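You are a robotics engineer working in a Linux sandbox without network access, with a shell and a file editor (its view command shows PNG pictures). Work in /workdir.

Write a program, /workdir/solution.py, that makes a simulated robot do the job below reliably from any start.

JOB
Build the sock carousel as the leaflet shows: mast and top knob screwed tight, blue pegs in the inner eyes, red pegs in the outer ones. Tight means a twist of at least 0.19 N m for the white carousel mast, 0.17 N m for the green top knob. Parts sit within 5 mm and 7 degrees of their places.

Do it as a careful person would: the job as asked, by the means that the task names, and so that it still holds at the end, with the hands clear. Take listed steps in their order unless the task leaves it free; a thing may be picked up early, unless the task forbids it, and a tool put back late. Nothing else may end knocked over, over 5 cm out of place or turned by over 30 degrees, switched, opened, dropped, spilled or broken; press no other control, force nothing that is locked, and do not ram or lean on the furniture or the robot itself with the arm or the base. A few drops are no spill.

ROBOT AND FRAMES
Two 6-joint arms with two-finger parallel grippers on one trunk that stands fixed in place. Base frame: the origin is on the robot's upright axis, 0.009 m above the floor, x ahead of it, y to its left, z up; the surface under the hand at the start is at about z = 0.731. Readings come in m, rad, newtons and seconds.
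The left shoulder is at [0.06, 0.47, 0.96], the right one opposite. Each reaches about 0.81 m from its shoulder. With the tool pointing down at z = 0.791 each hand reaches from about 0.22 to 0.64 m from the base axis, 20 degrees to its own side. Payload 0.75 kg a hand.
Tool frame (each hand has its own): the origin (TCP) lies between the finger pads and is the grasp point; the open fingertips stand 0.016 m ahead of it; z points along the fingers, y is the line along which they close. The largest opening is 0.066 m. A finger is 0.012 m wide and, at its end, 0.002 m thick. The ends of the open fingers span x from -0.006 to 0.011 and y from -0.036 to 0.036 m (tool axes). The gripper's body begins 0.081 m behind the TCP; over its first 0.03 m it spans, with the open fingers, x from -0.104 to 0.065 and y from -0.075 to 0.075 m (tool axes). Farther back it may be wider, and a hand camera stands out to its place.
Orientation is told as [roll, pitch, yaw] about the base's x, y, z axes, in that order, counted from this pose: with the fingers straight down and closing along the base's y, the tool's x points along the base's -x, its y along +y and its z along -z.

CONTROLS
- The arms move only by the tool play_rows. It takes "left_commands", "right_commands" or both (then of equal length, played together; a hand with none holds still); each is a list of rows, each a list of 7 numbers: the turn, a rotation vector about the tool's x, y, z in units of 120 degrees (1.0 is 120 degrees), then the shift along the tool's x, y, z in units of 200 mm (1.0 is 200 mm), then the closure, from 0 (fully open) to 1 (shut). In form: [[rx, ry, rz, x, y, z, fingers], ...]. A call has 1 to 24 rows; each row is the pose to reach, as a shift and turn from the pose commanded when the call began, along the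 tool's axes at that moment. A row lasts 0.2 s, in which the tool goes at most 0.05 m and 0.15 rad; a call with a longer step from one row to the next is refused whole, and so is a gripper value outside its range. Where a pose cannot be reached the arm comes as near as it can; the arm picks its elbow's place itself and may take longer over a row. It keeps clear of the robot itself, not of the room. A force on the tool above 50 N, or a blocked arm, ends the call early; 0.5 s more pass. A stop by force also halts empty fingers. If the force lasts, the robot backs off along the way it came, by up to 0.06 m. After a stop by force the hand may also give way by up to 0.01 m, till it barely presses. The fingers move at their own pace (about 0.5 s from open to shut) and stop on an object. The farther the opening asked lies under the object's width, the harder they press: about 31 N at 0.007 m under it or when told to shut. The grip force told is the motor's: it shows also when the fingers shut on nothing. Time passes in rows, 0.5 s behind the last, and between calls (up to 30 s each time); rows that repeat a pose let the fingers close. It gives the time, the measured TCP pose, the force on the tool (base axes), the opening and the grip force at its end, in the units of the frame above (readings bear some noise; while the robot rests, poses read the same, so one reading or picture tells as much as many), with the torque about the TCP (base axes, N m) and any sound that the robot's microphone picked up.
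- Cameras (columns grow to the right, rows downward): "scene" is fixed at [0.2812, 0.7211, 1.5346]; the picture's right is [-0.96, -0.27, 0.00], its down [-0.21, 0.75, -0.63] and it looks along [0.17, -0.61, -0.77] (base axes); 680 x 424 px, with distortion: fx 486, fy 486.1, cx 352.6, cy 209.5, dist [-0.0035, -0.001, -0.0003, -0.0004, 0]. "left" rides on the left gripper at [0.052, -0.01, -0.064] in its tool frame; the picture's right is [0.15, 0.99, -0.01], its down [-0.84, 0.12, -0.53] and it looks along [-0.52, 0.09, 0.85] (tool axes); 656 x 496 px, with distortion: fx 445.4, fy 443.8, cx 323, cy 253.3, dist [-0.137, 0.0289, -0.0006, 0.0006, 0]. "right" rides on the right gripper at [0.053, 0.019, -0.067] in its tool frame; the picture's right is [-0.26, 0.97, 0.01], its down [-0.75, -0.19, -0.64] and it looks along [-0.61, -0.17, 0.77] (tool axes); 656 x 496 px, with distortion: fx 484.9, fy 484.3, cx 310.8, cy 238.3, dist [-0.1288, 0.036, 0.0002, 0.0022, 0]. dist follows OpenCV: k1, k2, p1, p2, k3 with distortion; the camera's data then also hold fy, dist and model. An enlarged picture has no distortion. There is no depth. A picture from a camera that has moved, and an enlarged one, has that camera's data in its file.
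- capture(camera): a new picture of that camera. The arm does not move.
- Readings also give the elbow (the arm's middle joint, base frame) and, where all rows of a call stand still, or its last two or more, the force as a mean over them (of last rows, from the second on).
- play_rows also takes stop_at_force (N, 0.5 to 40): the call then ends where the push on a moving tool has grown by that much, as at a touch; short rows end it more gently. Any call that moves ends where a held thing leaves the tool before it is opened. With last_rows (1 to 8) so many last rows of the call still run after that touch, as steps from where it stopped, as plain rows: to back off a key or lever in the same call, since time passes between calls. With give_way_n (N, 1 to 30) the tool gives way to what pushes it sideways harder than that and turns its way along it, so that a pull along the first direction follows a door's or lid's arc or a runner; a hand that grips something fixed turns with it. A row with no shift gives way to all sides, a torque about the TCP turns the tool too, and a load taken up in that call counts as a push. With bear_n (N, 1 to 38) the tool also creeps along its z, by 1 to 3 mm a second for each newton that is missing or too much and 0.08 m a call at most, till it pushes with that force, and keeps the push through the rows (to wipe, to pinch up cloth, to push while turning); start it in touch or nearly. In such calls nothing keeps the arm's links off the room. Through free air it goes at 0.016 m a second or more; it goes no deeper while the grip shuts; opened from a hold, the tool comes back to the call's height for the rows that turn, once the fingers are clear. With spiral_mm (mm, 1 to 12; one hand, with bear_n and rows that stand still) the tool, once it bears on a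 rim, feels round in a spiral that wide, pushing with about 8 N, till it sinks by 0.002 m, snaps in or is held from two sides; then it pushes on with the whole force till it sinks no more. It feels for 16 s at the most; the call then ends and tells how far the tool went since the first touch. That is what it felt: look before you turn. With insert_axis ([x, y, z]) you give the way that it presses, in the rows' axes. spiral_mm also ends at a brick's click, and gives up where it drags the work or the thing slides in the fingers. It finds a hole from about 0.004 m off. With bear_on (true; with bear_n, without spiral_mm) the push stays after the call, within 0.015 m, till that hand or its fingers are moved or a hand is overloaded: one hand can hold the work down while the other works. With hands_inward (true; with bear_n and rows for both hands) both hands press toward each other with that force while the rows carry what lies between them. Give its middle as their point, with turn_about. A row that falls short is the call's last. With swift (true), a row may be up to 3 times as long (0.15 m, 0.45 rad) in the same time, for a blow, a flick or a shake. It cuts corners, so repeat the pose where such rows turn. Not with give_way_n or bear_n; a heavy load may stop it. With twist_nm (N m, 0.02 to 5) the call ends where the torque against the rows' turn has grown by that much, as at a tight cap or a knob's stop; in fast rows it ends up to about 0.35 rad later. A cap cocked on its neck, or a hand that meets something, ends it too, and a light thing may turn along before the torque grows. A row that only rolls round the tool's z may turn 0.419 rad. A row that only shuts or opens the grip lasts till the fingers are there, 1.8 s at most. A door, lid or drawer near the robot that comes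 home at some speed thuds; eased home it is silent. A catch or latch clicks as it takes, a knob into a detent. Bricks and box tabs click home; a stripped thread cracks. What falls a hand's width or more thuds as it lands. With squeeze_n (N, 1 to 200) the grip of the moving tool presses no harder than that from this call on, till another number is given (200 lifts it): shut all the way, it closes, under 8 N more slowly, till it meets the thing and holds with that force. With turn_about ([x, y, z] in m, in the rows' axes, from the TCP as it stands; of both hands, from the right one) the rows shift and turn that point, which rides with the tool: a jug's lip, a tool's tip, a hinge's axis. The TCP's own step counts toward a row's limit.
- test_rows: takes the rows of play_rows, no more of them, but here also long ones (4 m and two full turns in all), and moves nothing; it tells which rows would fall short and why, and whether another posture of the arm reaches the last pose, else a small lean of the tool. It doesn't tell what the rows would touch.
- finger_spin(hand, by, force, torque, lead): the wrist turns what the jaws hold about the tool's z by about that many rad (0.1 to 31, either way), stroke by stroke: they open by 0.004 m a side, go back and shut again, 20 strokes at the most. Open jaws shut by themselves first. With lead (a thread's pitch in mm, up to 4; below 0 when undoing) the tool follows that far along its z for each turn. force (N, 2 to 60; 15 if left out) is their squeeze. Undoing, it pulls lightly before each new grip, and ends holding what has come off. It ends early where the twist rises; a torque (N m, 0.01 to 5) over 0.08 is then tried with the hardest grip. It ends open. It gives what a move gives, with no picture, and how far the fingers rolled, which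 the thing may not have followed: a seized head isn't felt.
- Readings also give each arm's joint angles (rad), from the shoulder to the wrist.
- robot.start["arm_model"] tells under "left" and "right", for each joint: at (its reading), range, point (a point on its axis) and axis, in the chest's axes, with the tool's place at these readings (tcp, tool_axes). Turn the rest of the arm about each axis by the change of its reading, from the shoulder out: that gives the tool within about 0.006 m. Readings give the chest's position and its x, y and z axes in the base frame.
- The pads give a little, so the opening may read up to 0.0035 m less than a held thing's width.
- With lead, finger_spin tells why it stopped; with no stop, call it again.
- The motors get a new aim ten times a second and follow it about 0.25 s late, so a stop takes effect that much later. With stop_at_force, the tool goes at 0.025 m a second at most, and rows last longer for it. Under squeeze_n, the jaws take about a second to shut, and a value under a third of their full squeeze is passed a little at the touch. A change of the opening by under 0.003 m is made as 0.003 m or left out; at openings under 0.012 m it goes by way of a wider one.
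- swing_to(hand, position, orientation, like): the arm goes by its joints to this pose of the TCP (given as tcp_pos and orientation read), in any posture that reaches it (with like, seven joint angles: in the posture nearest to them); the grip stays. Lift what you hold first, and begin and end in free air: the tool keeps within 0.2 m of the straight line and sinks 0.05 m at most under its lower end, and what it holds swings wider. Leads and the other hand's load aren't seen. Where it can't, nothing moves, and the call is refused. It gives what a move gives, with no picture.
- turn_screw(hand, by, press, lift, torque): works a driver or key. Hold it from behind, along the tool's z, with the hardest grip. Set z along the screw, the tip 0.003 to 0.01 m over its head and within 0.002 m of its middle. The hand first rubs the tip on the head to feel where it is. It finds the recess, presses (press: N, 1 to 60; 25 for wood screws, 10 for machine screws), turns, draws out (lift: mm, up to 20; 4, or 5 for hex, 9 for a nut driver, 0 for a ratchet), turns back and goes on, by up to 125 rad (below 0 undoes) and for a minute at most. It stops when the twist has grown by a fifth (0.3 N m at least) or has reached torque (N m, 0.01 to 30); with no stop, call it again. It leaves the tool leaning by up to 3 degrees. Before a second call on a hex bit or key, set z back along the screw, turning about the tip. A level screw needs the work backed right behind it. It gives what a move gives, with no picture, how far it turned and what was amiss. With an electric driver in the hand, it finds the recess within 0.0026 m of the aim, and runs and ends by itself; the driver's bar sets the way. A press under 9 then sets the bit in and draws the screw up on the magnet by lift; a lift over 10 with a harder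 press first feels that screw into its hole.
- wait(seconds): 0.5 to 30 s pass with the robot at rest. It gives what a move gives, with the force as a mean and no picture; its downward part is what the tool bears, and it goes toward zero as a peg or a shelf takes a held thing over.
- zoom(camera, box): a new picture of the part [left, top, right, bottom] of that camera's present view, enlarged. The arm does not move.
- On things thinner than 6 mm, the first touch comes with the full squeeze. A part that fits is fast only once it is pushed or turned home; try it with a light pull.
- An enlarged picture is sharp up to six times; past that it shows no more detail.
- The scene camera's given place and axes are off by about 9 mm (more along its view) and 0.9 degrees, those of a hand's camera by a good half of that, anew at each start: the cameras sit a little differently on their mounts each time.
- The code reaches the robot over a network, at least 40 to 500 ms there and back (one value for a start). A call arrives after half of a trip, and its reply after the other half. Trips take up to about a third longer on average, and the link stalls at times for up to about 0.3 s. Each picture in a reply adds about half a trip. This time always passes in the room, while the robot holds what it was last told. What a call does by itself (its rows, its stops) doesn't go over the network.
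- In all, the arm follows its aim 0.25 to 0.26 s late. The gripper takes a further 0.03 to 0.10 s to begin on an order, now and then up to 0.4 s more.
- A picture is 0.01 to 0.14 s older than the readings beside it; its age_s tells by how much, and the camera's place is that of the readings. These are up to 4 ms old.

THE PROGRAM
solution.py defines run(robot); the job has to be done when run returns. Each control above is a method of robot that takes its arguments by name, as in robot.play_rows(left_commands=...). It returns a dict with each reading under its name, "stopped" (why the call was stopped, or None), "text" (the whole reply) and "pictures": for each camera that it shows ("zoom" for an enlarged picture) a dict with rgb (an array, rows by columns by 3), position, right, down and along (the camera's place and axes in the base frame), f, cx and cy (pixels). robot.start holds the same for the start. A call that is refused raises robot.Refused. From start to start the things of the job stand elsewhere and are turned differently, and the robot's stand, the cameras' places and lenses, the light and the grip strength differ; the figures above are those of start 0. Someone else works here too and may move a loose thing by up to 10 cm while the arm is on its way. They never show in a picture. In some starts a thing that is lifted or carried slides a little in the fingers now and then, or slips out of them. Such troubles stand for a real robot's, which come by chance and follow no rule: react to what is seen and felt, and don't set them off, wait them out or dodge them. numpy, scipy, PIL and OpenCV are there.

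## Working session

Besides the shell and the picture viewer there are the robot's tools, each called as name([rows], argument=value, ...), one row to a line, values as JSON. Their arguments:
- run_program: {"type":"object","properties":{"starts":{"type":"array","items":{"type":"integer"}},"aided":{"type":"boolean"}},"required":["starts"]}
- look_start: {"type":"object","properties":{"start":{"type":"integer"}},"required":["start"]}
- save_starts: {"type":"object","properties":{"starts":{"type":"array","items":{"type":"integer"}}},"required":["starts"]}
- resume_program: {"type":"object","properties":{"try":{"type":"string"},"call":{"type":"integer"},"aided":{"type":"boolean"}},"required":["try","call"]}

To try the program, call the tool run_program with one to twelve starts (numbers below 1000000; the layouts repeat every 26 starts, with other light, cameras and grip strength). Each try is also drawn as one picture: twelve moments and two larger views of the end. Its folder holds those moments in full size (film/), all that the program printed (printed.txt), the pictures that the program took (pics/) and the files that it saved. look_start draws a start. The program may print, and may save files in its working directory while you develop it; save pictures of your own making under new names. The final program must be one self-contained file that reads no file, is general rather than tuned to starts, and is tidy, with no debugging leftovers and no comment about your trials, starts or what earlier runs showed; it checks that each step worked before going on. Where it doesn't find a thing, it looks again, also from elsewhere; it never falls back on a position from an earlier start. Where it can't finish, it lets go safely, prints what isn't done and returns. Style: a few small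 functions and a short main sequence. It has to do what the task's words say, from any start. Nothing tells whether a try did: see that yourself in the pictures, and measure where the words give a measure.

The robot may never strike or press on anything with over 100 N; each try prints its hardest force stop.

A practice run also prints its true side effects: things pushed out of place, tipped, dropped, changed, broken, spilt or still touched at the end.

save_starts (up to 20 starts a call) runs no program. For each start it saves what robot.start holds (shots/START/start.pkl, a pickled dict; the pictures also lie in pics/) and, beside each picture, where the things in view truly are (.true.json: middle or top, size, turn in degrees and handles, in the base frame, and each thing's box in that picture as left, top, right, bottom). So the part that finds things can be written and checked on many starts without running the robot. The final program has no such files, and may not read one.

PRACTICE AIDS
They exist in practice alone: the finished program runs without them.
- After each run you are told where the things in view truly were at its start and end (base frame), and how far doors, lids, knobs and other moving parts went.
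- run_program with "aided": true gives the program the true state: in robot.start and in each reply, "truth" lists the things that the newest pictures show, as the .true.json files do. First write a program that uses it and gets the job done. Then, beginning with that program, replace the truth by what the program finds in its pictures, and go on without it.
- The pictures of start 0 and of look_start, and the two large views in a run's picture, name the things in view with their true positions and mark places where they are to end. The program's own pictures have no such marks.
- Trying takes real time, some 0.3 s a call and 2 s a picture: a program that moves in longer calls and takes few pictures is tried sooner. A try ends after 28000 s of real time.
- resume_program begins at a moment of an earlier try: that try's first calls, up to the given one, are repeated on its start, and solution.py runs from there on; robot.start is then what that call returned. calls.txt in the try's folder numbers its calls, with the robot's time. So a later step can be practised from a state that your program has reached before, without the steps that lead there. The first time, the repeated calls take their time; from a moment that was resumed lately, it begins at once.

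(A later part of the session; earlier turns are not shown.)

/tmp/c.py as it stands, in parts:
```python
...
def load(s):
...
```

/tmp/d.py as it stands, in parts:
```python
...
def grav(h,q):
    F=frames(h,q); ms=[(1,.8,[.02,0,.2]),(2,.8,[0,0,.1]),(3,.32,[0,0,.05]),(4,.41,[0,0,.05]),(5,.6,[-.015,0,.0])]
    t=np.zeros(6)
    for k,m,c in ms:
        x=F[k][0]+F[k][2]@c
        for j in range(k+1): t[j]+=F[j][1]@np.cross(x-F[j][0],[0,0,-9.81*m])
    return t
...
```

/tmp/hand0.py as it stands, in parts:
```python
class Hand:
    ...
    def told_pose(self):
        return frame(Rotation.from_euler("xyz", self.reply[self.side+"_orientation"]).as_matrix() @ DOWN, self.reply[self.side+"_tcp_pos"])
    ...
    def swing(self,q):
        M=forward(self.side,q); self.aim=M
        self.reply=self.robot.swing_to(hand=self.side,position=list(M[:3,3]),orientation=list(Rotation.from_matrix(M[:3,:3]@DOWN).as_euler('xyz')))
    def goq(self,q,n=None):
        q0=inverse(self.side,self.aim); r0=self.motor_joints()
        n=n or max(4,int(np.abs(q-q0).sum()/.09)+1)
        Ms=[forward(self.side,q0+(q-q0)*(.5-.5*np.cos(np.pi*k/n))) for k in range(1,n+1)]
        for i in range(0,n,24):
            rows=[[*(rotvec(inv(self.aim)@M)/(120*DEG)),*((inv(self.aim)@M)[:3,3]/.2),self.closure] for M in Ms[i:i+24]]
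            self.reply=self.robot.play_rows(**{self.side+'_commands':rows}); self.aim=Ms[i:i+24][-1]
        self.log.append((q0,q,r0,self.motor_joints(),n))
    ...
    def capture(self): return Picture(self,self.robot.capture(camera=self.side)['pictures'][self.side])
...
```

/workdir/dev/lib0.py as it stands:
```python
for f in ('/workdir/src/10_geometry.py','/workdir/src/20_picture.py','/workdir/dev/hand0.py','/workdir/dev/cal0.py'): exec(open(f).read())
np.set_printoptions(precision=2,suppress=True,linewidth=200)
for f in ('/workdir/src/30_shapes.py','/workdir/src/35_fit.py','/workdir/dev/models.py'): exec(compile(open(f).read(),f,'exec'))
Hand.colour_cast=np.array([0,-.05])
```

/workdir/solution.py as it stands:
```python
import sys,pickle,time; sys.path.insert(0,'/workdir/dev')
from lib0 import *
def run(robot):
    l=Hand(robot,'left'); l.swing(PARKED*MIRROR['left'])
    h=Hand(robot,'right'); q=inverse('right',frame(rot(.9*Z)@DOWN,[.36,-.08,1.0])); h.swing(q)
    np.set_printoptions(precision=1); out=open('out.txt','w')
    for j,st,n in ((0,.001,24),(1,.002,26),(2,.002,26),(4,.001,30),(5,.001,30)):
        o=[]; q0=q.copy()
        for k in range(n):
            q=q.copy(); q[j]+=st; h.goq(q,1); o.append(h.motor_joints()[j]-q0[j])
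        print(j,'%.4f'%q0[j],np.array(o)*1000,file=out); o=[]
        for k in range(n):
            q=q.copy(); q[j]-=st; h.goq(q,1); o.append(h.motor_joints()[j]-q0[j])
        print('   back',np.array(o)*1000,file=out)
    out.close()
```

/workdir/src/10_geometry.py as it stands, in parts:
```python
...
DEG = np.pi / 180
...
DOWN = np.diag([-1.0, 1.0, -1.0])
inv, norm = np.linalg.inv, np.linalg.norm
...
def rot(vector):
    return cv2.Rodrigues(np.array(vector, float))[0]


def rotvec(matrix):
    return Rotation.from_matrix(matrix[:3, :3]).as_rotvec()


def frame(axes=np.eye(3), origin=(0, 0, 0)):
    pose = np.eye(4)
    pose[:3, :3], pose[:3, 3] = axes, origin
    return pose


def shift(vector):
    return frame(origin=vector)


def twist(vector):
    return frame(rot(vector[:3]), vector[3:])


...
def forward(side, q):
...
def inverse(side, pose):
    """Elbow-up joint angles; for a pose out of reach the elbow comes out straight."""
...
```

resume_program(try="runs/006_start2", call=2)

```text
start 2: the program crashed; ended at 4 s after 0 calls; force stops 0; side effects: none; picture: runs/007_start2/film.png
truly, at the start (base frame, m): weighted carousel foot middle [0.595, 0.065, 0.771], turned -168.0 degrees; black thrust collar middle [0.584, 0.343, 0.756], turned 154.0 degrees; green square hub middle [0.568, 0.428, 0.766], turned 57.0 degrees; white carousel arm middle [0.373, 0.354, 0.766], turned 104.0 degrees; blue swivel peg middle [0.4, -0.128, 0.791], turned -88.0 degrees; red swivel peg middle [0.491, -0.125, 0.791], turned -88.0 degrees; white carousel arm middle [0.422, 0.345, 0.769], turned 98.0 degrees; blue swivel peg middle [0.402, -0.176, 0.791], turned -88.0 degrees; red swivel peg middle [0.492, -0.173, 0.791], turned -88.0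 degrees; white carousel arm middle [0.463, 0.375, 0.769], turned -72.0 degrees; blue swivel peg middle [0.403, -0.224, 0.791], turned -88.0 degrees; red swivel peg middle [0.493, -0.221, 0.791], turned -88.0 degrees; white carousel arm middle [0.511, 0.391, 0.769], turned -72.0 degrees; blue swivel peg middle [0.404, -0.272, 0.791], turned -88.0 degrees; red swivel peg middle [0.494, -0.27, 0.791], turned -88.0 degrees; white carousel mast middle [0.575, -0.275, 0.849], turned -14.0 degrees
truly, at the end (base frame, m): weighted carousel foot middle [0.595, 0.065, 0.771], turned -168.0 degrees; black thrust collar middle [0.584, 0.343, 0.756], turned 154.0 degrees; green square hub middle [0.568, 0.428, 0.766], turned 57.0 degrees; white carousel arm middle [0.373, 0.354, 0.766], turned 104.0 degrees; blue swivel peg middle [0.4, -0.128, 0.791], turned -88.0 degrees; red swivel peg middle [0.491, -0.125, 0.791], turned -88.0 degrees; white carousel arm middle [0.422, 0.345, 0.769], turned 98.0 degrees; blue swivel peg middle [0.402, -0.176, 0.791], turned -88.0 degrees; red swivel peg middle [0.492, -0.173, 0.791], turned -88.0 degrees; white carousel arm middle [0.463, 0.375, 0.769], turned -72.0 degrees; blue swivel peg middle [0.403, -0.224, 0.791], turned -88.0 degrees; red swivel peg middle [0.493, -0.221, 0.791], turned -88.0 degrees; white carousel arm middle [0.511, 0.391, 0.769], turned -72.0 degrees; blue swivel peg middle [0.404, -0.272, 0.791], turned -88.0 degrees; red swivel peg middle [0.494, -0.27, 0.791], turned -88.0 degrees; white carousel mast middle [0.575, -0.275, 0.849], turned -14.0 degrees
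Traceback (most recent call last):
  File "solution.py", line 4, in run
    l=Hand(robot,'left'); l.swing(PARKED*MIRROR['left'])
  File "<string>", line 5, in __init__
KeyError: 'left'
```

```bash
cd /workdir; ls runs; cat runs/007*/out.txt
```

```text
002_start0
004_start3
005_start3
005_start4
005_start6
006_start10
006_start12
006_start2
006_start7
007_start2cat: 'runs/007*/out.txt': No such file or directory
```

```bash
cd /workdir; sed -i "s/^def run(robot):/def run(robot):\n    robot.start['pictures']={s:robot.capture(camera=s)['pictures'][s] for s in('left','right')}/" solution.py
```

```text
(no output)
```

resume_program(try="runs/006_start2", call=2)

```text
start 2: the program ran to its end; ended at 225 s after 276 calls; force stops 0; side effects: none; picture: runs/008_start2/film.png
truly, at the start (base frame, m): weighted carousel foot middle [0.595, 0.065, 0.771], turned -168.0 degrees; black thrust collar middle [0.584, 0.343, 0.756], turned 154.0 degrees; green square hub middle [0.568, 0.428, 0.766], turned 57.0 degrees; white carousel arm middle [0.373, 0.354, 0.766], turned 104.0 degrees; blue swivel peg middle [0.4, -0.128, 0.791], turned -88.0 degrees; red swivel peg middle [0.491, -0.125, 0.791], turned -88.0 degrees; white carousel arm middle [0.422, 0.345, 0.769], turned 98.0 degrees; blue swivel peg middle [0.402, -0.176, 0.791], turned -88.0 degrees; red swivel peg middle [0.492, -0.173, 0.791], turned -88.0 degrees; white carousel arm middle [0.463, 0.375, 0.769], turned -72.0 degrees; blue swivel peg middle [0.403, -0.224, 0.791], turned -88.0 degrees; red swivel peg middle [0.493, -0.221, 0.791], turned -88.0 degrees; white carousel arm middle [0.511, 0.391, 0.769], turned -72.0 degrees; blue swivel peg middle [0.404, -0.272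, 0.791], turned -88.0 degrees; red swivel peg middle [0.494, -0.27, 0.791], turned -88.0 degrees; white carousel mast middle [0.575, -0.275, 0.849], turned -14.0 degrees
truly, at the end (base frame, m): weighted carousel foot middle [0.595, 0.065, 0.771], turned -168.0 degrees; black thrust collar middle [0.584, 0.343, 0.756], turned 154.0 degrees; green square hub middle [0.568, 0.428, 0.766], turned 57.0 degrees; white carousel arm middle [0.373, 0.354, 0.766], turned 104.0 degrees; blue swivel peg middle [0.4, -0.128, 0.791], turned -88.0 degrees; red swivel peg middle [0.491, -0.125, 0.791], turned -88.0 degrees; white carousel arm middle [0.422, 0.345, 0.769], turned 98.0 degrees; blue swivel peg middle [0.402, -0.176, 0.791], turned -88.0 degrees; red swivel peg middle [0.492, -0.173, 0.791], turned -88.0 degrees; white carousel arm middle [0.463, 0.375, 0.769], turned -72.0 degrees; blue swivel peg middle [0.403, -0.224, 0.791], turned -88.0 degrees; red swivel peg middle [0.493, -0.221, 0.791], turned -88.0 degrees; white carousel arm middle [0.511, 0.391, 0.769], turned -72.0 degrees; blue swivel peg middle [0.404, -0.272, 0.791], turned -88.0 degrees; red swivel peg middle [0.494, -0.27, 0.791], turned -88.0 degrees; white carousel mast middle [0.575, -0.275, 0.849], turned -14.0 degrees
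```

```bash
cd /workdir; cat runs/008*/out.txt
```

```text
0 0.9151 [ 1.2  1.7  1.6  1.6  2.7  2.9  5.5  5.5  5.5  7.5  7.6 10.8 12.9 13.1 13.1 13.1 13.1 14.2 14.2 15.8 17.4 17.4 18.8 19.1]
   back [19.1 19.1 19.1 19.1 19.1 19.1 17.5 15.9 15.9 15.9 14.2 14.2 12.5 11.8 11.   9.2  9.2  9.2  7.9  6.6  5.9  5.4  5.7  4.6]
1 0.4829 [12.4 12.2 14.6 13.8 14.7 14.6 24.4 24.5 24.3 24.9 25.2 25.2 26.4 27.6 27.6 34.2 38.7 39.6 39.5 40.1 42.4 42.7 51.8 53.5 53.1 54.3]
   back [56.  56.  56.  54.8 55.6 55.9 55.6 56.2 55.2 55.5 55.5 57.1 56.4 56.7 56.7 56.4 52.5 50.5 51.  52.4 45.7 45.8 45.4 44.7 42.1 37.8]
2 1.0821 [ 6.5 17.2 16.8 16.8 16.6 15.5 17.6 17.6 21.8 23.6 23.6 26.1 26.1 37.  37.  37.7 37.7 45.7 53.4 54.2 53.5 52.3 52.3 51.5 52.  57.7]
   back [58.  56.6 56.6 56.6 56.1 56.1 51.2 47.7 46.1 46.1 40.9 40.1 40.1 40.1 36.7 29.7 29.7 31.2 30.7 27.4 15.5 17.  16.6 12.9 12.6  8.5]
4 1.5766 [ 2.9  2.9  2.9  2.9  2.9  2.9  3.7  3.6  3.6  4.9  4.9 11.9 16.2 16.5 16.5 16.5 16.5 14.2 14.2 14.2 14.2 30.5 29.7 27.4 25.2 25.2 22.8 22.8 33.4 34.7]
   back [34.7 34.7 34.7 23.  22.  21.7 22.  22.  22.  22.  22.  22.  14.7 14.7 14.7 14.7 14.7 14.7 14.7 18.2 18.2  9.2  9.4  9.4  9.4  9.4  9.4  9.4  9.4  9.4]
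5 0.0151 [-2.  -2.   5.7  5.9  5.9  5.9  5.9  5.9  5.9  5.9  5.9 11.8 11.8 11.8 11.8 11.8 11.8 21.7 21.7 21.7 21.7 21.7 21.7 20.6 20.7 28.  28.  28.  28.  28. ]
   back [28.  28.  28.  28.  28.  28.  28.  28.  23.5 23.4 23.4 23.4 23.4 23.4 23.4 23.4 19.6 19.6 19.6 17.7 17.9 10.6 10.7 10.7 10.7 10.7  7.3  5.4  5.6  5.4]
```

```bash
cd /workdir; cat > /tmp/b.py <<'EOF'
import sys,pickle,time; sys.path[:0]=['/workdir/dev','/workdir/tools','/tmp']
from d import grav
from lib0 import *
D=[]
for s in (12,10,2,7):
    H=pickle.load(open(f'runs/006_start{s}/log.pkl','rb'))[0]
    for h in H:
        D+=[(h.side,*l,grav(h.side,l[3])) for l in h.log if l is not None]
def test(name,fn):
    Q=np.array([inverse(d[0],fn(forward(d[0],d[2]))) for d in D]); R=np.array([d[4] for d in D]); dd=R-np.array([d[3] for d in D]); G=np.array([d[6] for d in D]); o=[]; E=np.zeros_like(Q)
    for j in range(6):
        m=abs(dd[:,j])>.015; A=np.c_[G[:,j],np.sign(dd[:,j]),np.sign(dd[:,j])*abs(G[:,j])]; b=(R-Q)[:,j]; E[:,j]=b-A@np.linalg.lstsq(A[m],b[m],rcond=1e-6)[0]; o.append(E[m,j].std())
    print(name,np.array(o)*1000); return E,R,dd
E,R,dd=test('none',lambda M:M)
m=(abs(dd)>.015)[:,[0,1,2,4,5]].all(1); print(np.corrcoef(E[m].T))
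C=np.array([np.r_[(forward(d[0],r)-forward(d[0],r-e))[:3,3],rotvec(forward(d[0],r)@inv(forward(d[0],r-e)))] for d,r,e in zip(D,R,E)])[m]*1000; print(C.std(0))
for p in (.001,.002): test('pos%g'%p,lambda M:frame(M[:3,:3],np.round(M[:3,3]/p)*p))
for a in (.01,.5*DEG): test('eul%g'%a,lambda M:frame(Rotation.from_euler('xyz',np.round(Rotation.from_matrix(M[:3,:3]@DOWN).as_euler('xyz')/a)*a).as_matrix()@DOWN,M[:3,3]))
test('mat',lambda M:frame(Rotation.from_matrix(np.round(M[:3,:3],2)).as_matrix(),M[:3,3]))
EOF
python3 /tmp/b.py
```

```text
none [2.24 3.   4.75 2.84 3.91 3.58]
[[ 1.    0.04 -0.04 -0.48  0.02  0.58]
 [ 0.04  1.   -0.79 -0.02  0.55 -0.03]
 [-0.04 -0.79  1.    0.08 -0.7  -0.  ]
 [-0.48 -0.02  0.08  1.    0.05 -0.53]
 [ 0.02  0.55 -0.7   0.05  1.   -0.01]
 [ 0.58 -0.03 -0.   -0.53 -0.01  1.  ]]
[0.71 0.64 0.76 2.7  3.17 2.66]
pos0.001 [2.39 3.27 5.28 2.97 4.07 3.68]
pos0.002 [2.73 3.98 6.49 2.86 4.46 3.8 ]
eul0.01 [2.75 3.64 5.79 4.22 5.77 5.36]
eul0.00872665 [2.66 3.76 6.05 4.57 5.21 5.07]
mat [2.6  3.52 5.66 3.66 5.07 4.86]
```

```bash
cd /workdir; cat > solution.py <<'EOF'
import sys,pickle,time; sys.path.insert(0,'/workdir/dev')
from lib0 import *
def run(robot):
    robot.start['pictures']={s:robot.capture(camera=s)['pictures'][s] for s in('left','right')}
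    h=Hand(robot,'right'); M0=frame(rot(.9*Z)@DOWN,[.36,-.08,1.0]); q=inverse('right',M0); L={}
    for name,v,n in (('tiny',[0,0,0,1e-6,0,0],8),('y',[0,0,0,0,.0003,0],40),('z',[0,0,0,0,0,.0005],40),('ry',[0,.001,0,0,0,0],40),('swing y',[0,0,0,0,.0003,0],30),('swing ry',[0,.001,0,0,0,0],30),('yy',0,16)):
        h.swing(q); L[name]=[]
        for k in range(n):
            M=M0@twist(np.array(v)*(k+1)) if v else M0@shift(Y*.01*(1-k%2))
            if 'swing' in name: h.swing(inverse('right',M))
            else: h.goq(inverse('right',M),1)
            D=inv(M0)@h.told_pose(); L[name].append(np.r_[rotvec(D)*1000,D[:3,3]*1000,M0[:3,:3].T@h.reply['right_force'],h.reply['t']])
    pickle.dump(L,open('log.pkl','wb'))
EOF
```

```text
(no output)
```

resume_program(try="runs/006_start2", call=2)

```text
start 2: the program ran to its end; ended at 174 s after 213 calls; force stops 0; side effects: none; picture: runs/009_start2/film.png
truly, at the start (base frame, m): weighted carousel foot middle [0.595, 0.065, 0.771], turned -168.0 degrees; black thrust collar middle [0.584, 0.343, 0.756], turned 154.0 degrees; green square hub middle [0.568, 0.428, 0.766], turned 57.0 degrees; white carousel arm middle [0.373, 0.354, 0.766], turned 104.0 degrees; blue swivel peg middle [0.4, -0.128, 0.791], turned -88.0 degrees; red swivel peg middle [0.491, -0.125, 0.791], turned -88.0 degrees; white carousel arm middle [0.422, 0.345, 0.769], turned 98.0 degrees; blue swivel peg middle [0.402, -0.176, 0.791], turned -88.0 degrees; red swivel peg middle [0.492, -0.173, 0.791], turned -88.0 degrees; white carousel arm middle [0.463, 0.375, 0.769], turned -72.0 degrees; blue swivel peg middle [0.403, -0.224, 0.791], turned -88.0 degrees; red swivel peg middle [0.493, -0.221, 0.791],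 turned -88.0 degrees; white carousel arm middle [0.511, 0.391, 0.769], turned -72.0 degrees; blue swivel peg middle [0.404, -0.272, 0.791], turned -88.0 degrees; red swivel peg middle [0.494, -0.27, 0.791], turned -88.0 degrees; white carousel mast middle [0.575, -0.275, 0.849], turned -14.0 degrees
truly, at the end (base frame, m): weighted carousel foot middle [0.595, 0.065, 0.771], turned -168.0 degrees; black thrust collar middle [0.584, 0.343, 0.756], turned 154.0 degrees; green square hub middle [0.568, 0.428, 0.766], turned 57.0 degrees; white carousel arm middle [0.373, 0.354, 0.766], turned 104.0 degrees; blue swivel peg middle [0.4, -0.128, 0.791], turned -88.0 degrees; red swivel peg middle [0.491, -0.125, 0.791], turned -88.0 degrees; white carousel arm middle [0.422, 0.345, 0.769], turned 98.0 degrees; blue swivel peg middle [0.402, -0.176, 0.791], turned -88.0 degrees; red swivel peg middle [0.492, -0.173, 0.791], turned -88.0 degrees; white carousel arm middle [0.463, 0.375, 0.769], turned -72.0 degrees; blue swivel peg middle [0.403, -0.224, 0.791], turned -88.0 degrees; red swivel peg middle [0.493, -0.221, 0.791], turned -88.0 degrees; white carousel arm middle [0.511, 0.391, 0.769], turned -72.0 degrees; blue swivel peg middle [0.404, -0.272, 0.791], turned -88.0 degrees; red swivel peg middle [0.494, -0.27, 0.791], turned -88.0 degrees; white carousel mast middle [0.575, -0.275, 0.849], turned -14.0 degrees
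```

```bash
cd /workdir; python3 - <<'EOF'
import pickle,numpy as np
L=pickle.load(open('runs/009_start2/log.pkl','rb'))
N='rx ry rz x y z fx fy fz t'.split()
for k,cols in (('tiny',[1,4]),('y',[4,2]),('z',[5,3,1]),('ry',[1,3]),('swing y',[4,9]),('swing ry',[1]),('yy',[4,2])):
    for c in cols: print(k,N[c],' '.join('%.1f'%x if c>2 else '%.0f'%x for x in np.array(L[k])[:12 if c==9 else 99,c]))
EOF
```

```text
tiny ry 19 19 19 19 19 19 19 19
tiny y 1.3 1.3 1.3 1.3 1.3 1.3 1.3 1.3
y y 1.3 1.2 1.4 1.3 1.3 1.4 1.4 1.4 1.8 1.9 1.9 3.3 3.3 3.3 3.3 3.3 3.1 3.1 3.8 3.8 3.8 3.8 3.8 5.1 5.1 6.1 6.1 7.0 7.0 7.1 7.1 7.8 7.8 8.9 9.6 9.6 9.6 10.4 10.7 10.7
y rz -2 -2 0 1 1 1 3 3 3 3 3 3 3 3 3 3 3 3 3 3 3 3 3 3 3 3 3 3 3 3 3 3 3 3 3 3 3 3 3 3
z z 6.8 6.8 6.9 8.2 8.2 8.2 10.0 10.0 11.3 11.3 11.6 12.7 12.7 12.7 13.8 14.2 15.1 15.1 15.2 17.0 17.1 17.1 17.2 17.1 18.0 18.0 18.0 18.0 19.7 21.3 22.5 22.5 22.5 22.5 22.6 22.6 22.5 24.2 24.3 25.9
z x 0.9 0.9 0.3 0.6 0.2 0.1 0.5 0.5 0.8 0.8 0.4 0.9 0.9 0.9 1.4 1.1 1.5 1.5 1.0 1.4 1.4 1.4 1.1 0.5 0.9 0.6 0.6 0.2 0.8 1.1 1.8 1.8 1.8 1.7 1.2 1.2 0.7 0.9 0.9 1.1
z ry 17 17 14 16 14 14 16 16 18 18 16 18 18 18 19 17 19 19 16 17 17 17 16 14 16 14 14 12 14 16 17 17 17 17 14 14 12 14 14 14
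ry ry 24 24 24 24 24 24 24 24 24 24 24 33 33 33 33 33 35 35 33 33 44 45 45 45 44 44 44 44 44 44 52 54 54 54 54 54 54 54 54 54
ry x 2.2 2.2 2.2 2.5 2.5 1.7 1.7 1.7 1.7 1.7 1.7 2.0 2.0 2.0 2.0 2.0 2.2 2.2 1.8 1.8 1.2 1.3 1.3 1.3 1.2 1.2 1.2 1.2 1.2 1.2 2.5 2.9 2.2 2.2 1.1 1.1 1.1 1.1 1.1 1.1
swing y y 0.5 0.5 0.5 0.5 0.6 0.6 0.6 0.6 0.6 0.6 1.2 1.6 1.6 1.6 2.7 2.7 2.7 3.5 3.5 3.5 4.2 4.2 4.2 4.9 5.0 5.0 5.8 5.8 5.8 6.6
swing y t 112.8 113.5 114.3 115.2 115.9 116.8 117.5 118.3 119.2 120.0 120.8 121.5
swing ry ry 38 38 38 38 38 38 38 47 49 49 49 49 49 49 49 49 49 49 51 51 51 51 51 51 51 51 51 51 51 53
yy y 8.4 0.6 8.9 1.5 9.7 0.8 10.9 1.3 9.2 0.9 8.8 0.7 8.8 -0.3 7.7 2.5
yy rz -1 -1 -1 0 -1 -1 -2 -1 -1 -1 -1 -1 -1 -1 -1 -1
```

```bash
cd /workdir && ls -la src dev tools runs
```

```text
dev:
total 44
drwxr-xr-x  3 agent agent 4096 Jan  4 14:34 .
drwxr-xr-x 10 agent agent 4096 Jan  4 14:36 ..
drwxr-xr-x  2 agent agent 4096 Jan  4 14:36 __pycache__
-rw-r--r--  1 agent agent 4646 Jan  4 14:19 cal0.py
-rw-r--r--  1 agent agent 3649 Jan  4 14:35 dims.py
-rw-r--r--  1 agent agent 2158 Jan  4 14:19 hand0.py
-rw-r--r--  1 agent agent 2115 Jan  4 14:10 kin.py
-rw-r--r--  1 agent agent  365 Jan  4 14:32 lib0.py
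-rw-r--r--  1 agent agent 2164 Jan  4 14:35 models.py
-rw-r--r--  1 agent agent 3393 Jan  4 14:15 sfm.py

runs:
total 56
drwxr-xr-x 14 agent agent 4096 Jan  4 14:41 .
drwxr-xr-x 10 agent agent 4096 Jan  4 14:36 ..
drwxr-xr-x  4 agent agent 4096 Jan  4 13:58 002_start0
drwxr-xr-x  4 agent agent 4096 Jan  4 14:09 004_start3
drwxr-xr-x  4 agent agent 4096 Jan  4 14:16 005_start3
drwxr-xr-x  4 agent agent 4096 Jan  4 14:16 005_start4
drwxr-xr-x  4 agent agent 4096 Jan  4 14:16 005_start6
drwxr-xr-x  4 agent agent 4096 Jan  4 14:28 006_start10
drwxr-xr-x  4 agent agent 4096 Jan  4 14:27 006_start12
drwxr-xr-x  4 agent agent 4096 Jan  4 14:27 006_start2
drwxr-xr-x  4 agent agent 4096 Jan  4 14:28 006_start7
drwxr-xr-x  3 agent agent 4096 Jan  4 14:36 007_start2
drwxr-xr-x  4 agent agent 4096 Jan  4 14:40 008_start2
drwxr-xr-x  4 agent agent 4096 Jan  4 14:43 009_start2

src:
total 44
drwxr-xr-x  2 agent agent 4096 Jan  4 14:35 .
drwxr-xr-x 10 agent agent 4096 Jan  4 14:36 ..
-rw-r--r--  1 agent agent 3456 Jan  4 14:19 10_geometry.py
-rw-r--r--  1 agent agent 2328 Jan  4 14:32 20_picture.py
-rw-r--r--  1 agent agent 5088 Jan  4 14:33 30_shapes.py
-rw-r--r--  1 agent agent 1541 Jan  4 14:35 32_parts.py
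-rw-r--r--  1 agent agent 4683 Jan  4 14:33 35_fit.py
-rw-r--r--  1 agent agent 4646 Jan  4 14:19 40_calibrate.py

tools:
total 16
drwxr-xr-x  2 agent agent 4096 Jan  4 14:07 .
drwxr-xr-x 10 agent agent 4096 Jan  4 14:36 ..
-rw-r--r--  1 agent agent  804 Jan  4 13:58 mont.py
-rw-r--r--  1 agent agent  391 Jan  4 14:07 truth.py
```

```bash
cd /workdir && cat src/10_geometry.py src/20_picture.py src/30_shapes.py src/32_parts.py
```

```text
"""Builds the sock carousel: mast, collar, hub, four arms, knob, blue pegs, red pegs.

The arms first calibrate themselves from their own pictures. Every part is then found by its
colour, measured by fitting its shape to close pictures, and checked once it has been put on.
"""
import itertools

import cv2
import numpy as np
from scipy import ndimage, sparse
from scipy.optimize import least_squares
from scipy.sparse.csgraph import connected_components
from scipy.spatial.transform import Rotation

# ---------------------------------------------------------------- geometry

MM = 0.001
DEG = np.pi / 180
X, Y, Z = np.eye(3)
DOWN = np.diag([-1.0, 1.0, -1.0])
inv, norm = np.linalg.inv, np.linalg.norm


class Failed(Exception):
    """A step did not work."""


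def unit(v):
    return v / np.maximum(norm(v, axis=-1, keepdims=True), 1e-12)


def rot(vector):
    return cv2.Rodrigues(np.array(vector, float))[0]


def rotvec(matrix):
    return Rotation.from_matrix(matrix[:3, :3]).as_rotvec()


def frame(axes=np.eye(3), origin=(0, 0, 0)):
    pose = np.eye(4)
    pose[:3, :3], pose[:3, 3] = axes, origin
    return pose


def shift(vector):
    return frame(origin=vector)


def twist(vector):
    return frame(rot(vector[:3]), vector[3:])


def apply(pose, points):
    return np.asarray(points) @ pose[:3, :3].T + pose[:3, 3]


def turn_about(point, vector):
    return shift(point) @ frame(rot(vector)) @ shift(-point)


def heading(vector):
    return np.arctan2(vector[1], vector[0])


def wrap(angle, period=2 * np.pi):
    return (angle + period / 2) % period - period / 2


def angle_between(a, b):
    return np.arctan2(norm(np.cross(a, b)), a @ b)


def shortest_turn(a, b):
    """The rotation vector that takes direction a to direction b."""
    return unit(np.cross(a, b)) * angle_between(a, b)


def blend(a, b, share):
    step = inv(a) @ b
    return a @ frame(rot(share * rotvec(step)), share * step[:3, 3])


# ---------------------------------------------------------------- the arms' kinematics

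SHOULDER = {"left": np.array([0.06, 0.47, 0.96]), "right": np.array([0.06, -0.47, 0.96])}
MIRROR = {"left": np.array([-1, 1, 1, -1, 1, -1]), "right": np.ones(6)}
UPPER_ARM, FOREARM, WRIST_TO_TCP = np.array([0.05955, 0, 0.3]), 0.3, 0.1998
JOINT_MIN = np.array([-1.6, -1.2, 0.42, -2.0, 0.2, -2.9])
JOINT_MAX = np.array([1.6, 1.18, 2.95, 2.0, 2.13, 2.9])


def forward(side, q):
    axes = rot(q[0] * Z) @ rot(q[1] * Y)
    point = SHOULDER[side] + axes @ UPPER_ARM
    axes = axes @ rot(q[2] * Y)
    point = point + FOREARM * axes[:, 2]
    axes = axes @ rot(q[3] * Z) @ rot(q[4] * Y) @ rot(q[5] * Z)
    return frame(axes, point + WRIST_TO_TCP * axes[:, 2])


def inverse(side, pose):
    """Elbow-up joint angles; for a pose out of reach the elbow comes out straight."""
    wrist = pose[:3, 3] - WRIST_TO_TCP * pose[:3, 2] - SHOULDER[side]
    out, span, upper = np.hypot(*wrist[:2]), norm(wrist), norm(UPPER_ARM)
    cosine = (upper ** 2 + span ** 2 - FOREARM ** 2) / (2 * upper * span)
    lean = np.arctan2(out, wrist[2]) - np.arccos(np.clip(cosine, -1, 1))
    fore = np.arctan2(out - upper * np.sin(lean), wrist[2] - upper * np.cos(lean))
    hand = (rot(heading(wrist) * Z) @ rot(fore * Y)).T @ pose[:3, :3]
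    lean -= np.arctan2(UPPER_ARM[0], UPPER_ARM[2])
    return np.array([heading(wrist), lean, fore - lean, heading(hand[:, 2]),
                     angle_between(hand[:, 2], Z), np.arctan2(hand[2, 1], -hand[2, 0])])


# ---------------------------------------------------------------- pictures

def ramp(value, low, high):
    return np.clip((value - low) / (high - low), 0, 1)


def chroma(rgb):
    return np.diff(np.log(rgb.astype(np.float32) + 8), axis=-1)


def sample(image, pixels):
    """The image's values at a 2-D array of pixel positions."""
    return cv2.remap(image, pixels.astype(np.float32), None, cv2.INTER_LINEAR, borderMode=cv2.BORDER_REPLICATE)


class Picture:
    """A hand camera's picture, free of distortion, with the readings it was taken at."""

    def __init__(self, hand, data):
        self.hand, self.joints, self.gap = hand, hand.motor_joints(), hand.gap
        self.lens = np.array([[data["f"], 0, data["cx"]], [0, data.get("fy", data["f"]), data["cy"]], [0, 0, 1]])
        self.rgb = np.ascontiguousarray(data["rgb"])
        if np.any(data.get("dist", 0)):
            self.rgb = cv2.undistort(self.rgb, self.lens, np.array(data["dist"], float))
        self.size = np.array(self.rgb.shape[1::-1])
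        self.place()

    def place(self):
        self.tool = forward(self.hand.side, self.joints + self.hand.offsets)
        self.camera = self.tool @ self.hand.mount

    def project(self, points):
        image = apply(inv(self.camera), points) @ self.lens.T
        return image[..., :2] / np.maximum(image[..., 2:], 1e-3)

    def rays(self, pixels):
        return unit(np.c_[pixels, np.ones(len(pixels))] @ (self.camera[:3, :3] @ inv(self.lens)).T)

    def shows(self, points, border=3):
        pixels = self.project(points)
        return np.all((pixels > border) & (pixels < self.size - 1 - border), axis=-1)

    def likeness(self, colour, rgb):
        """From 0 to 1: how much these pixel values look like that colour."""
        green, blue = np.moveaxis(chroma(rgb) - self.hand.colour_cast, -1, 0)
        if colour == "red":
            return ramp(-green, 0.6, 0.85)
        if colour == "blue":
            return ramp(blue, 0.1, 0.3) * ramp(green, -0.05, 0.1)
        if colour == "green":
            return ramp(green, 0.05, 0.25) * ramp(-blue, -0.08, 0.04)
        if colour == "white":
            return ramp(np.hypot(green, 0.6 * blue), 0.22, 0.12) * ramp(rgb[..., 1] * 1.0, 90, 140)
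        return ramp(rgb.max(-1) * 1.0, 120, 80) * ramp(np.hypot(green, 0.6 * blue), 0.3, 0.18)


# ---------------------------------------------------------------- shapes

class Loft:
    """A solid, or a hole, through rounded rectangles stacked along z.

    A section is (z, corner radius, half length, half width, centre x, centre y) in mm.
    """

    def __init__(self, *sections, hole=False, coloured=True):
        self.sections = np.array([np.pad(s, (0, 6 - len(s))) for s in sections], float) * MM
        self.hole, self.coloured = hole, coloured
        z, radius, length, width, x, y = self.sections.T[:, :, None]
        steps = 2 if not radius.any() else 4 if length.any() else 17
        angle = (np.arange(4)[:, None] + np.linspace(0, 1, steps)).ravel() * np.pi / 2
        rings = np.stack([x + radius * np.cos(angle) + length * np.repeat([1, -1, -1, 1], steps),
                          y + radius * np.sin(angle) + width * np.repeat([1, 1, -1, -1], steps),
                          z + 0 * angle], -1)
        self.rings = rings[:, norm(rings - np.roll(rings, 1, 1), axis=2).max(0) > 1e-9]

    def distance(self, points):
        """About the distance from the surface, below 0 inside."""
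        heights, z = self.sections[:, 0], points[..., 2]
        radius, length, width, x, y = (np.interp(z, heights, c) if np.ptp(c) else c[0] for c in self.sections.T[1:])
        dx, dy = abs(points[..., 0] - x) - length, abs(points[..., 1] - y) - width
        side = np.hypot(np.maximum(dx, 0), np.maximum(dy, 0)) + np.minimum(np.maximum(dx, dy), 0) - radius
        return np.maximum(side, np.maximum(heights[0] - z, z - heights[-1]) - self.hole * MM)

    def edges(self):
        """Rows of (point, tangent, one face's normal, the other face's normal) along the mesh's edges."""
        rings, ahead = self.rings, np.roll(self.rings, -1, 1)
        normals = unit(np.cross(ahead[1:] - rings[:-1], rings[1:] - ahead[:-1])) * (-1 if self.hole else 1)
        cap = np.broadcast_to(Z, (1,) + rings.shape[1:])
        around = np.stack([rings, ahead - rings, np.r_[-cap, normals], np.r_[normals, cap]], 2)
        along = np.stack([rings[:-1], np.diff(rings, axis=0), np.roll(normals, 1, 1), normals], 2)
        edges = np.r_[around.reshape(-1, 4, 3), along.reshape(-1, 4, 3)]
        counts = np.ceil(norm(edges[:, 1], axis=1) / (1.5 * MM) - 1e-3).astype(int)
        edges = np.repeat(edges, counts, axis=0)
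        edges[:, 0] += edges[:, 1] * np.concatenate([(np.arange(n) + 0.5) / n for n in counts if n])[:, None]
        edges[:, 1] = unit(edges[:, 1])
        return edges


class Shape:
    """Solids less holes, at their nominal size."""

    def __init__(self, *lofts):
        self.lofts = lofts
        edges = [loft.edges() for loft in lofts]
        owner = np.repeat(np.arange(len(lofts)), [len(e) for e in edges])
        edges = np.vstack(edges)
        outward = 0.2 * MM * unit(edges[:, 2] + edges[:, 3])
        exposed = (self.distance(edges[:, 0] + outward) > 0) & (self.distance(edges[:, 0] - outward) < 0)
        self.edges = edges[exposed]
        self.coloured = np.array([loft.coloured for loft in lofts])[owner[exposed]]
        self.low, self.high = self.edges[:, 0].min(0), self.edges[:, 0].max(0)
        self.middle = (self.low + self.high) / 2

    def distance(self, points):
        distance = np.min([loft.distance(points) for loft in self.lofts if not loft.hole], 0)
        return np.max([distance] + [-loft.distance(points) for loft in self.lofts if loft.hole], 0)

    def blocks(self, starts, steps):
        """Which of the segments from starts to starts + steps pass through the shape."""
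        bounds = (np.array([self.low, self.high])[:, None] - starts) / (steps + 1e-12)
        enter, leave = np.maximum(bounds.min(0).max(1), 0), np.minimum(bounds.max(0).min(1), 1)
        blocked = enter < leave
        shares = np.linspace(enter[blocked], leave[blocked], 48, axis=1)[..., None]
        probes = starts[blocked, None] + shares * steps[blocked, None]
        blocked[blocked] = (self.distance(probes) < -0.12 * MM).any(1)
        return blocked


class Body:
    """A shape of some colour and scale at a pose in the base frame."""

    def __init__(self, shape, colour, pose, scale=1.0):
        self.shape, self.colour, self.pose, self.scale = shape, colour, pose, scale

    def point(self, x=0.0, y=0.0, z=0.0):
        return self.to_world(np.array([x, y, z]) * MM)

    def to_world(self, points):
        return apply(self.pose, points * self.scale)

    def to_local(self, points):
        return apply(inv(self.pose), points) / self.scale

    def at(self, pose):
        return Body(self.shape, self.colour, pose, self.scale)

    @property
    def middle(self):
        return self.to_world(self.shape.middle)

    @property
    def axis(self):
        return self.pose[:3, 2]

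    @property
    def yaw(self):
        return heading(self.pose[:3, 0])

    def distance(self, points):
        return self.shape.distance(self.to_local(points)) * self.scale

    def blocks(self, starts, ends):
        starts = self.to_local(starts)
        return self.shape.blocks(starts, self.to_local(ends) - starts)


SOCKET, INNER_EYE, OUTER_EYE = 19.6, 55.4, 108.4
FOOT = Shape(Loft((0, 75), (10, 75), (16, 67.9), (26.1, 16), (32, 16)),
             Loft((32, 4), (43, 4), (44, 3), coloured=False))
MAST = Shape(Loft((0, 12.2), (0.4, 12.6), (131, 12.6), (131, 17), (135, 17)),
             Loft((135, 6), (179, 6), (181, 4), (191, 4), (192, 3), coloured=False))
COLLAR = Shape(Loft((0, 15.4), (0.6, 16), (8.4, 16), (9, 15.4)),
               Loft((0, 7.6), (1.2, 6.4), (7.8, 6.4), (9, 7.6), hole=True))
HUB = Shape(Loft(*[(z, r, 27.1, 27.1) for z, r in ((0, 0), (0.6, 1.3), (1.9, 1.9), (26.1, 1.9), (27.4, 1.3), (28, 0))]),
            Loft((0, 6.4), (28, 6.4), hole=True),
            *[Loft(*[(z, 0, 6.25, 6.25, *(SOCKET * way[:2])) for z in (4, 28)], hole=True) for way in (X, Y, -X, -Y)])
ARM = Shape(Loft((0, 0, 6, 6), (22, 0, 6, 6)),
            Loft(*[(z, 0, 52, 5.95, 46.05) for z in (22, 31)]),
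            *[Loft((22, 13.5, 0, 0, x), (31, 13.5, 0, 0, x)) for x in (INNER_EYE, OUTER_EYE)],
            *[Loft((22, 9.05, 0, 0, x), (29.7, 9.05, 0, 0, x), (31, 10.4, 0, 0, x), hole=True)
              for x in (INNER_EYE, OUTER_EYE)])
KNOB = Shape(Loft((0, 27), (2.4, 27), (3, 26.4), (3, 14.7), (19.6, 14.5), (22.7, 12)))
PEG = Shape(Loft((0, 0, 4.1, 2.9), (8, 0, 4.1, 4.7), (25.7, 0, 4.1, 4.7), (49, 0, 4.1, 6.95)),
            Loft((49, 6.5), (51, 8.45), (60.1, 8.45), (60.1, 11.8), (69, 11.8), (71, 9.8)))
FINGERS = {sign: Shape(Loft((-45, 0, 22.5, 11.1, -2, sign * 17.6), (16, 0, 4.95, 0.75, 3.55, sign * 0.6)))
           for sign in (1, -1)}
```

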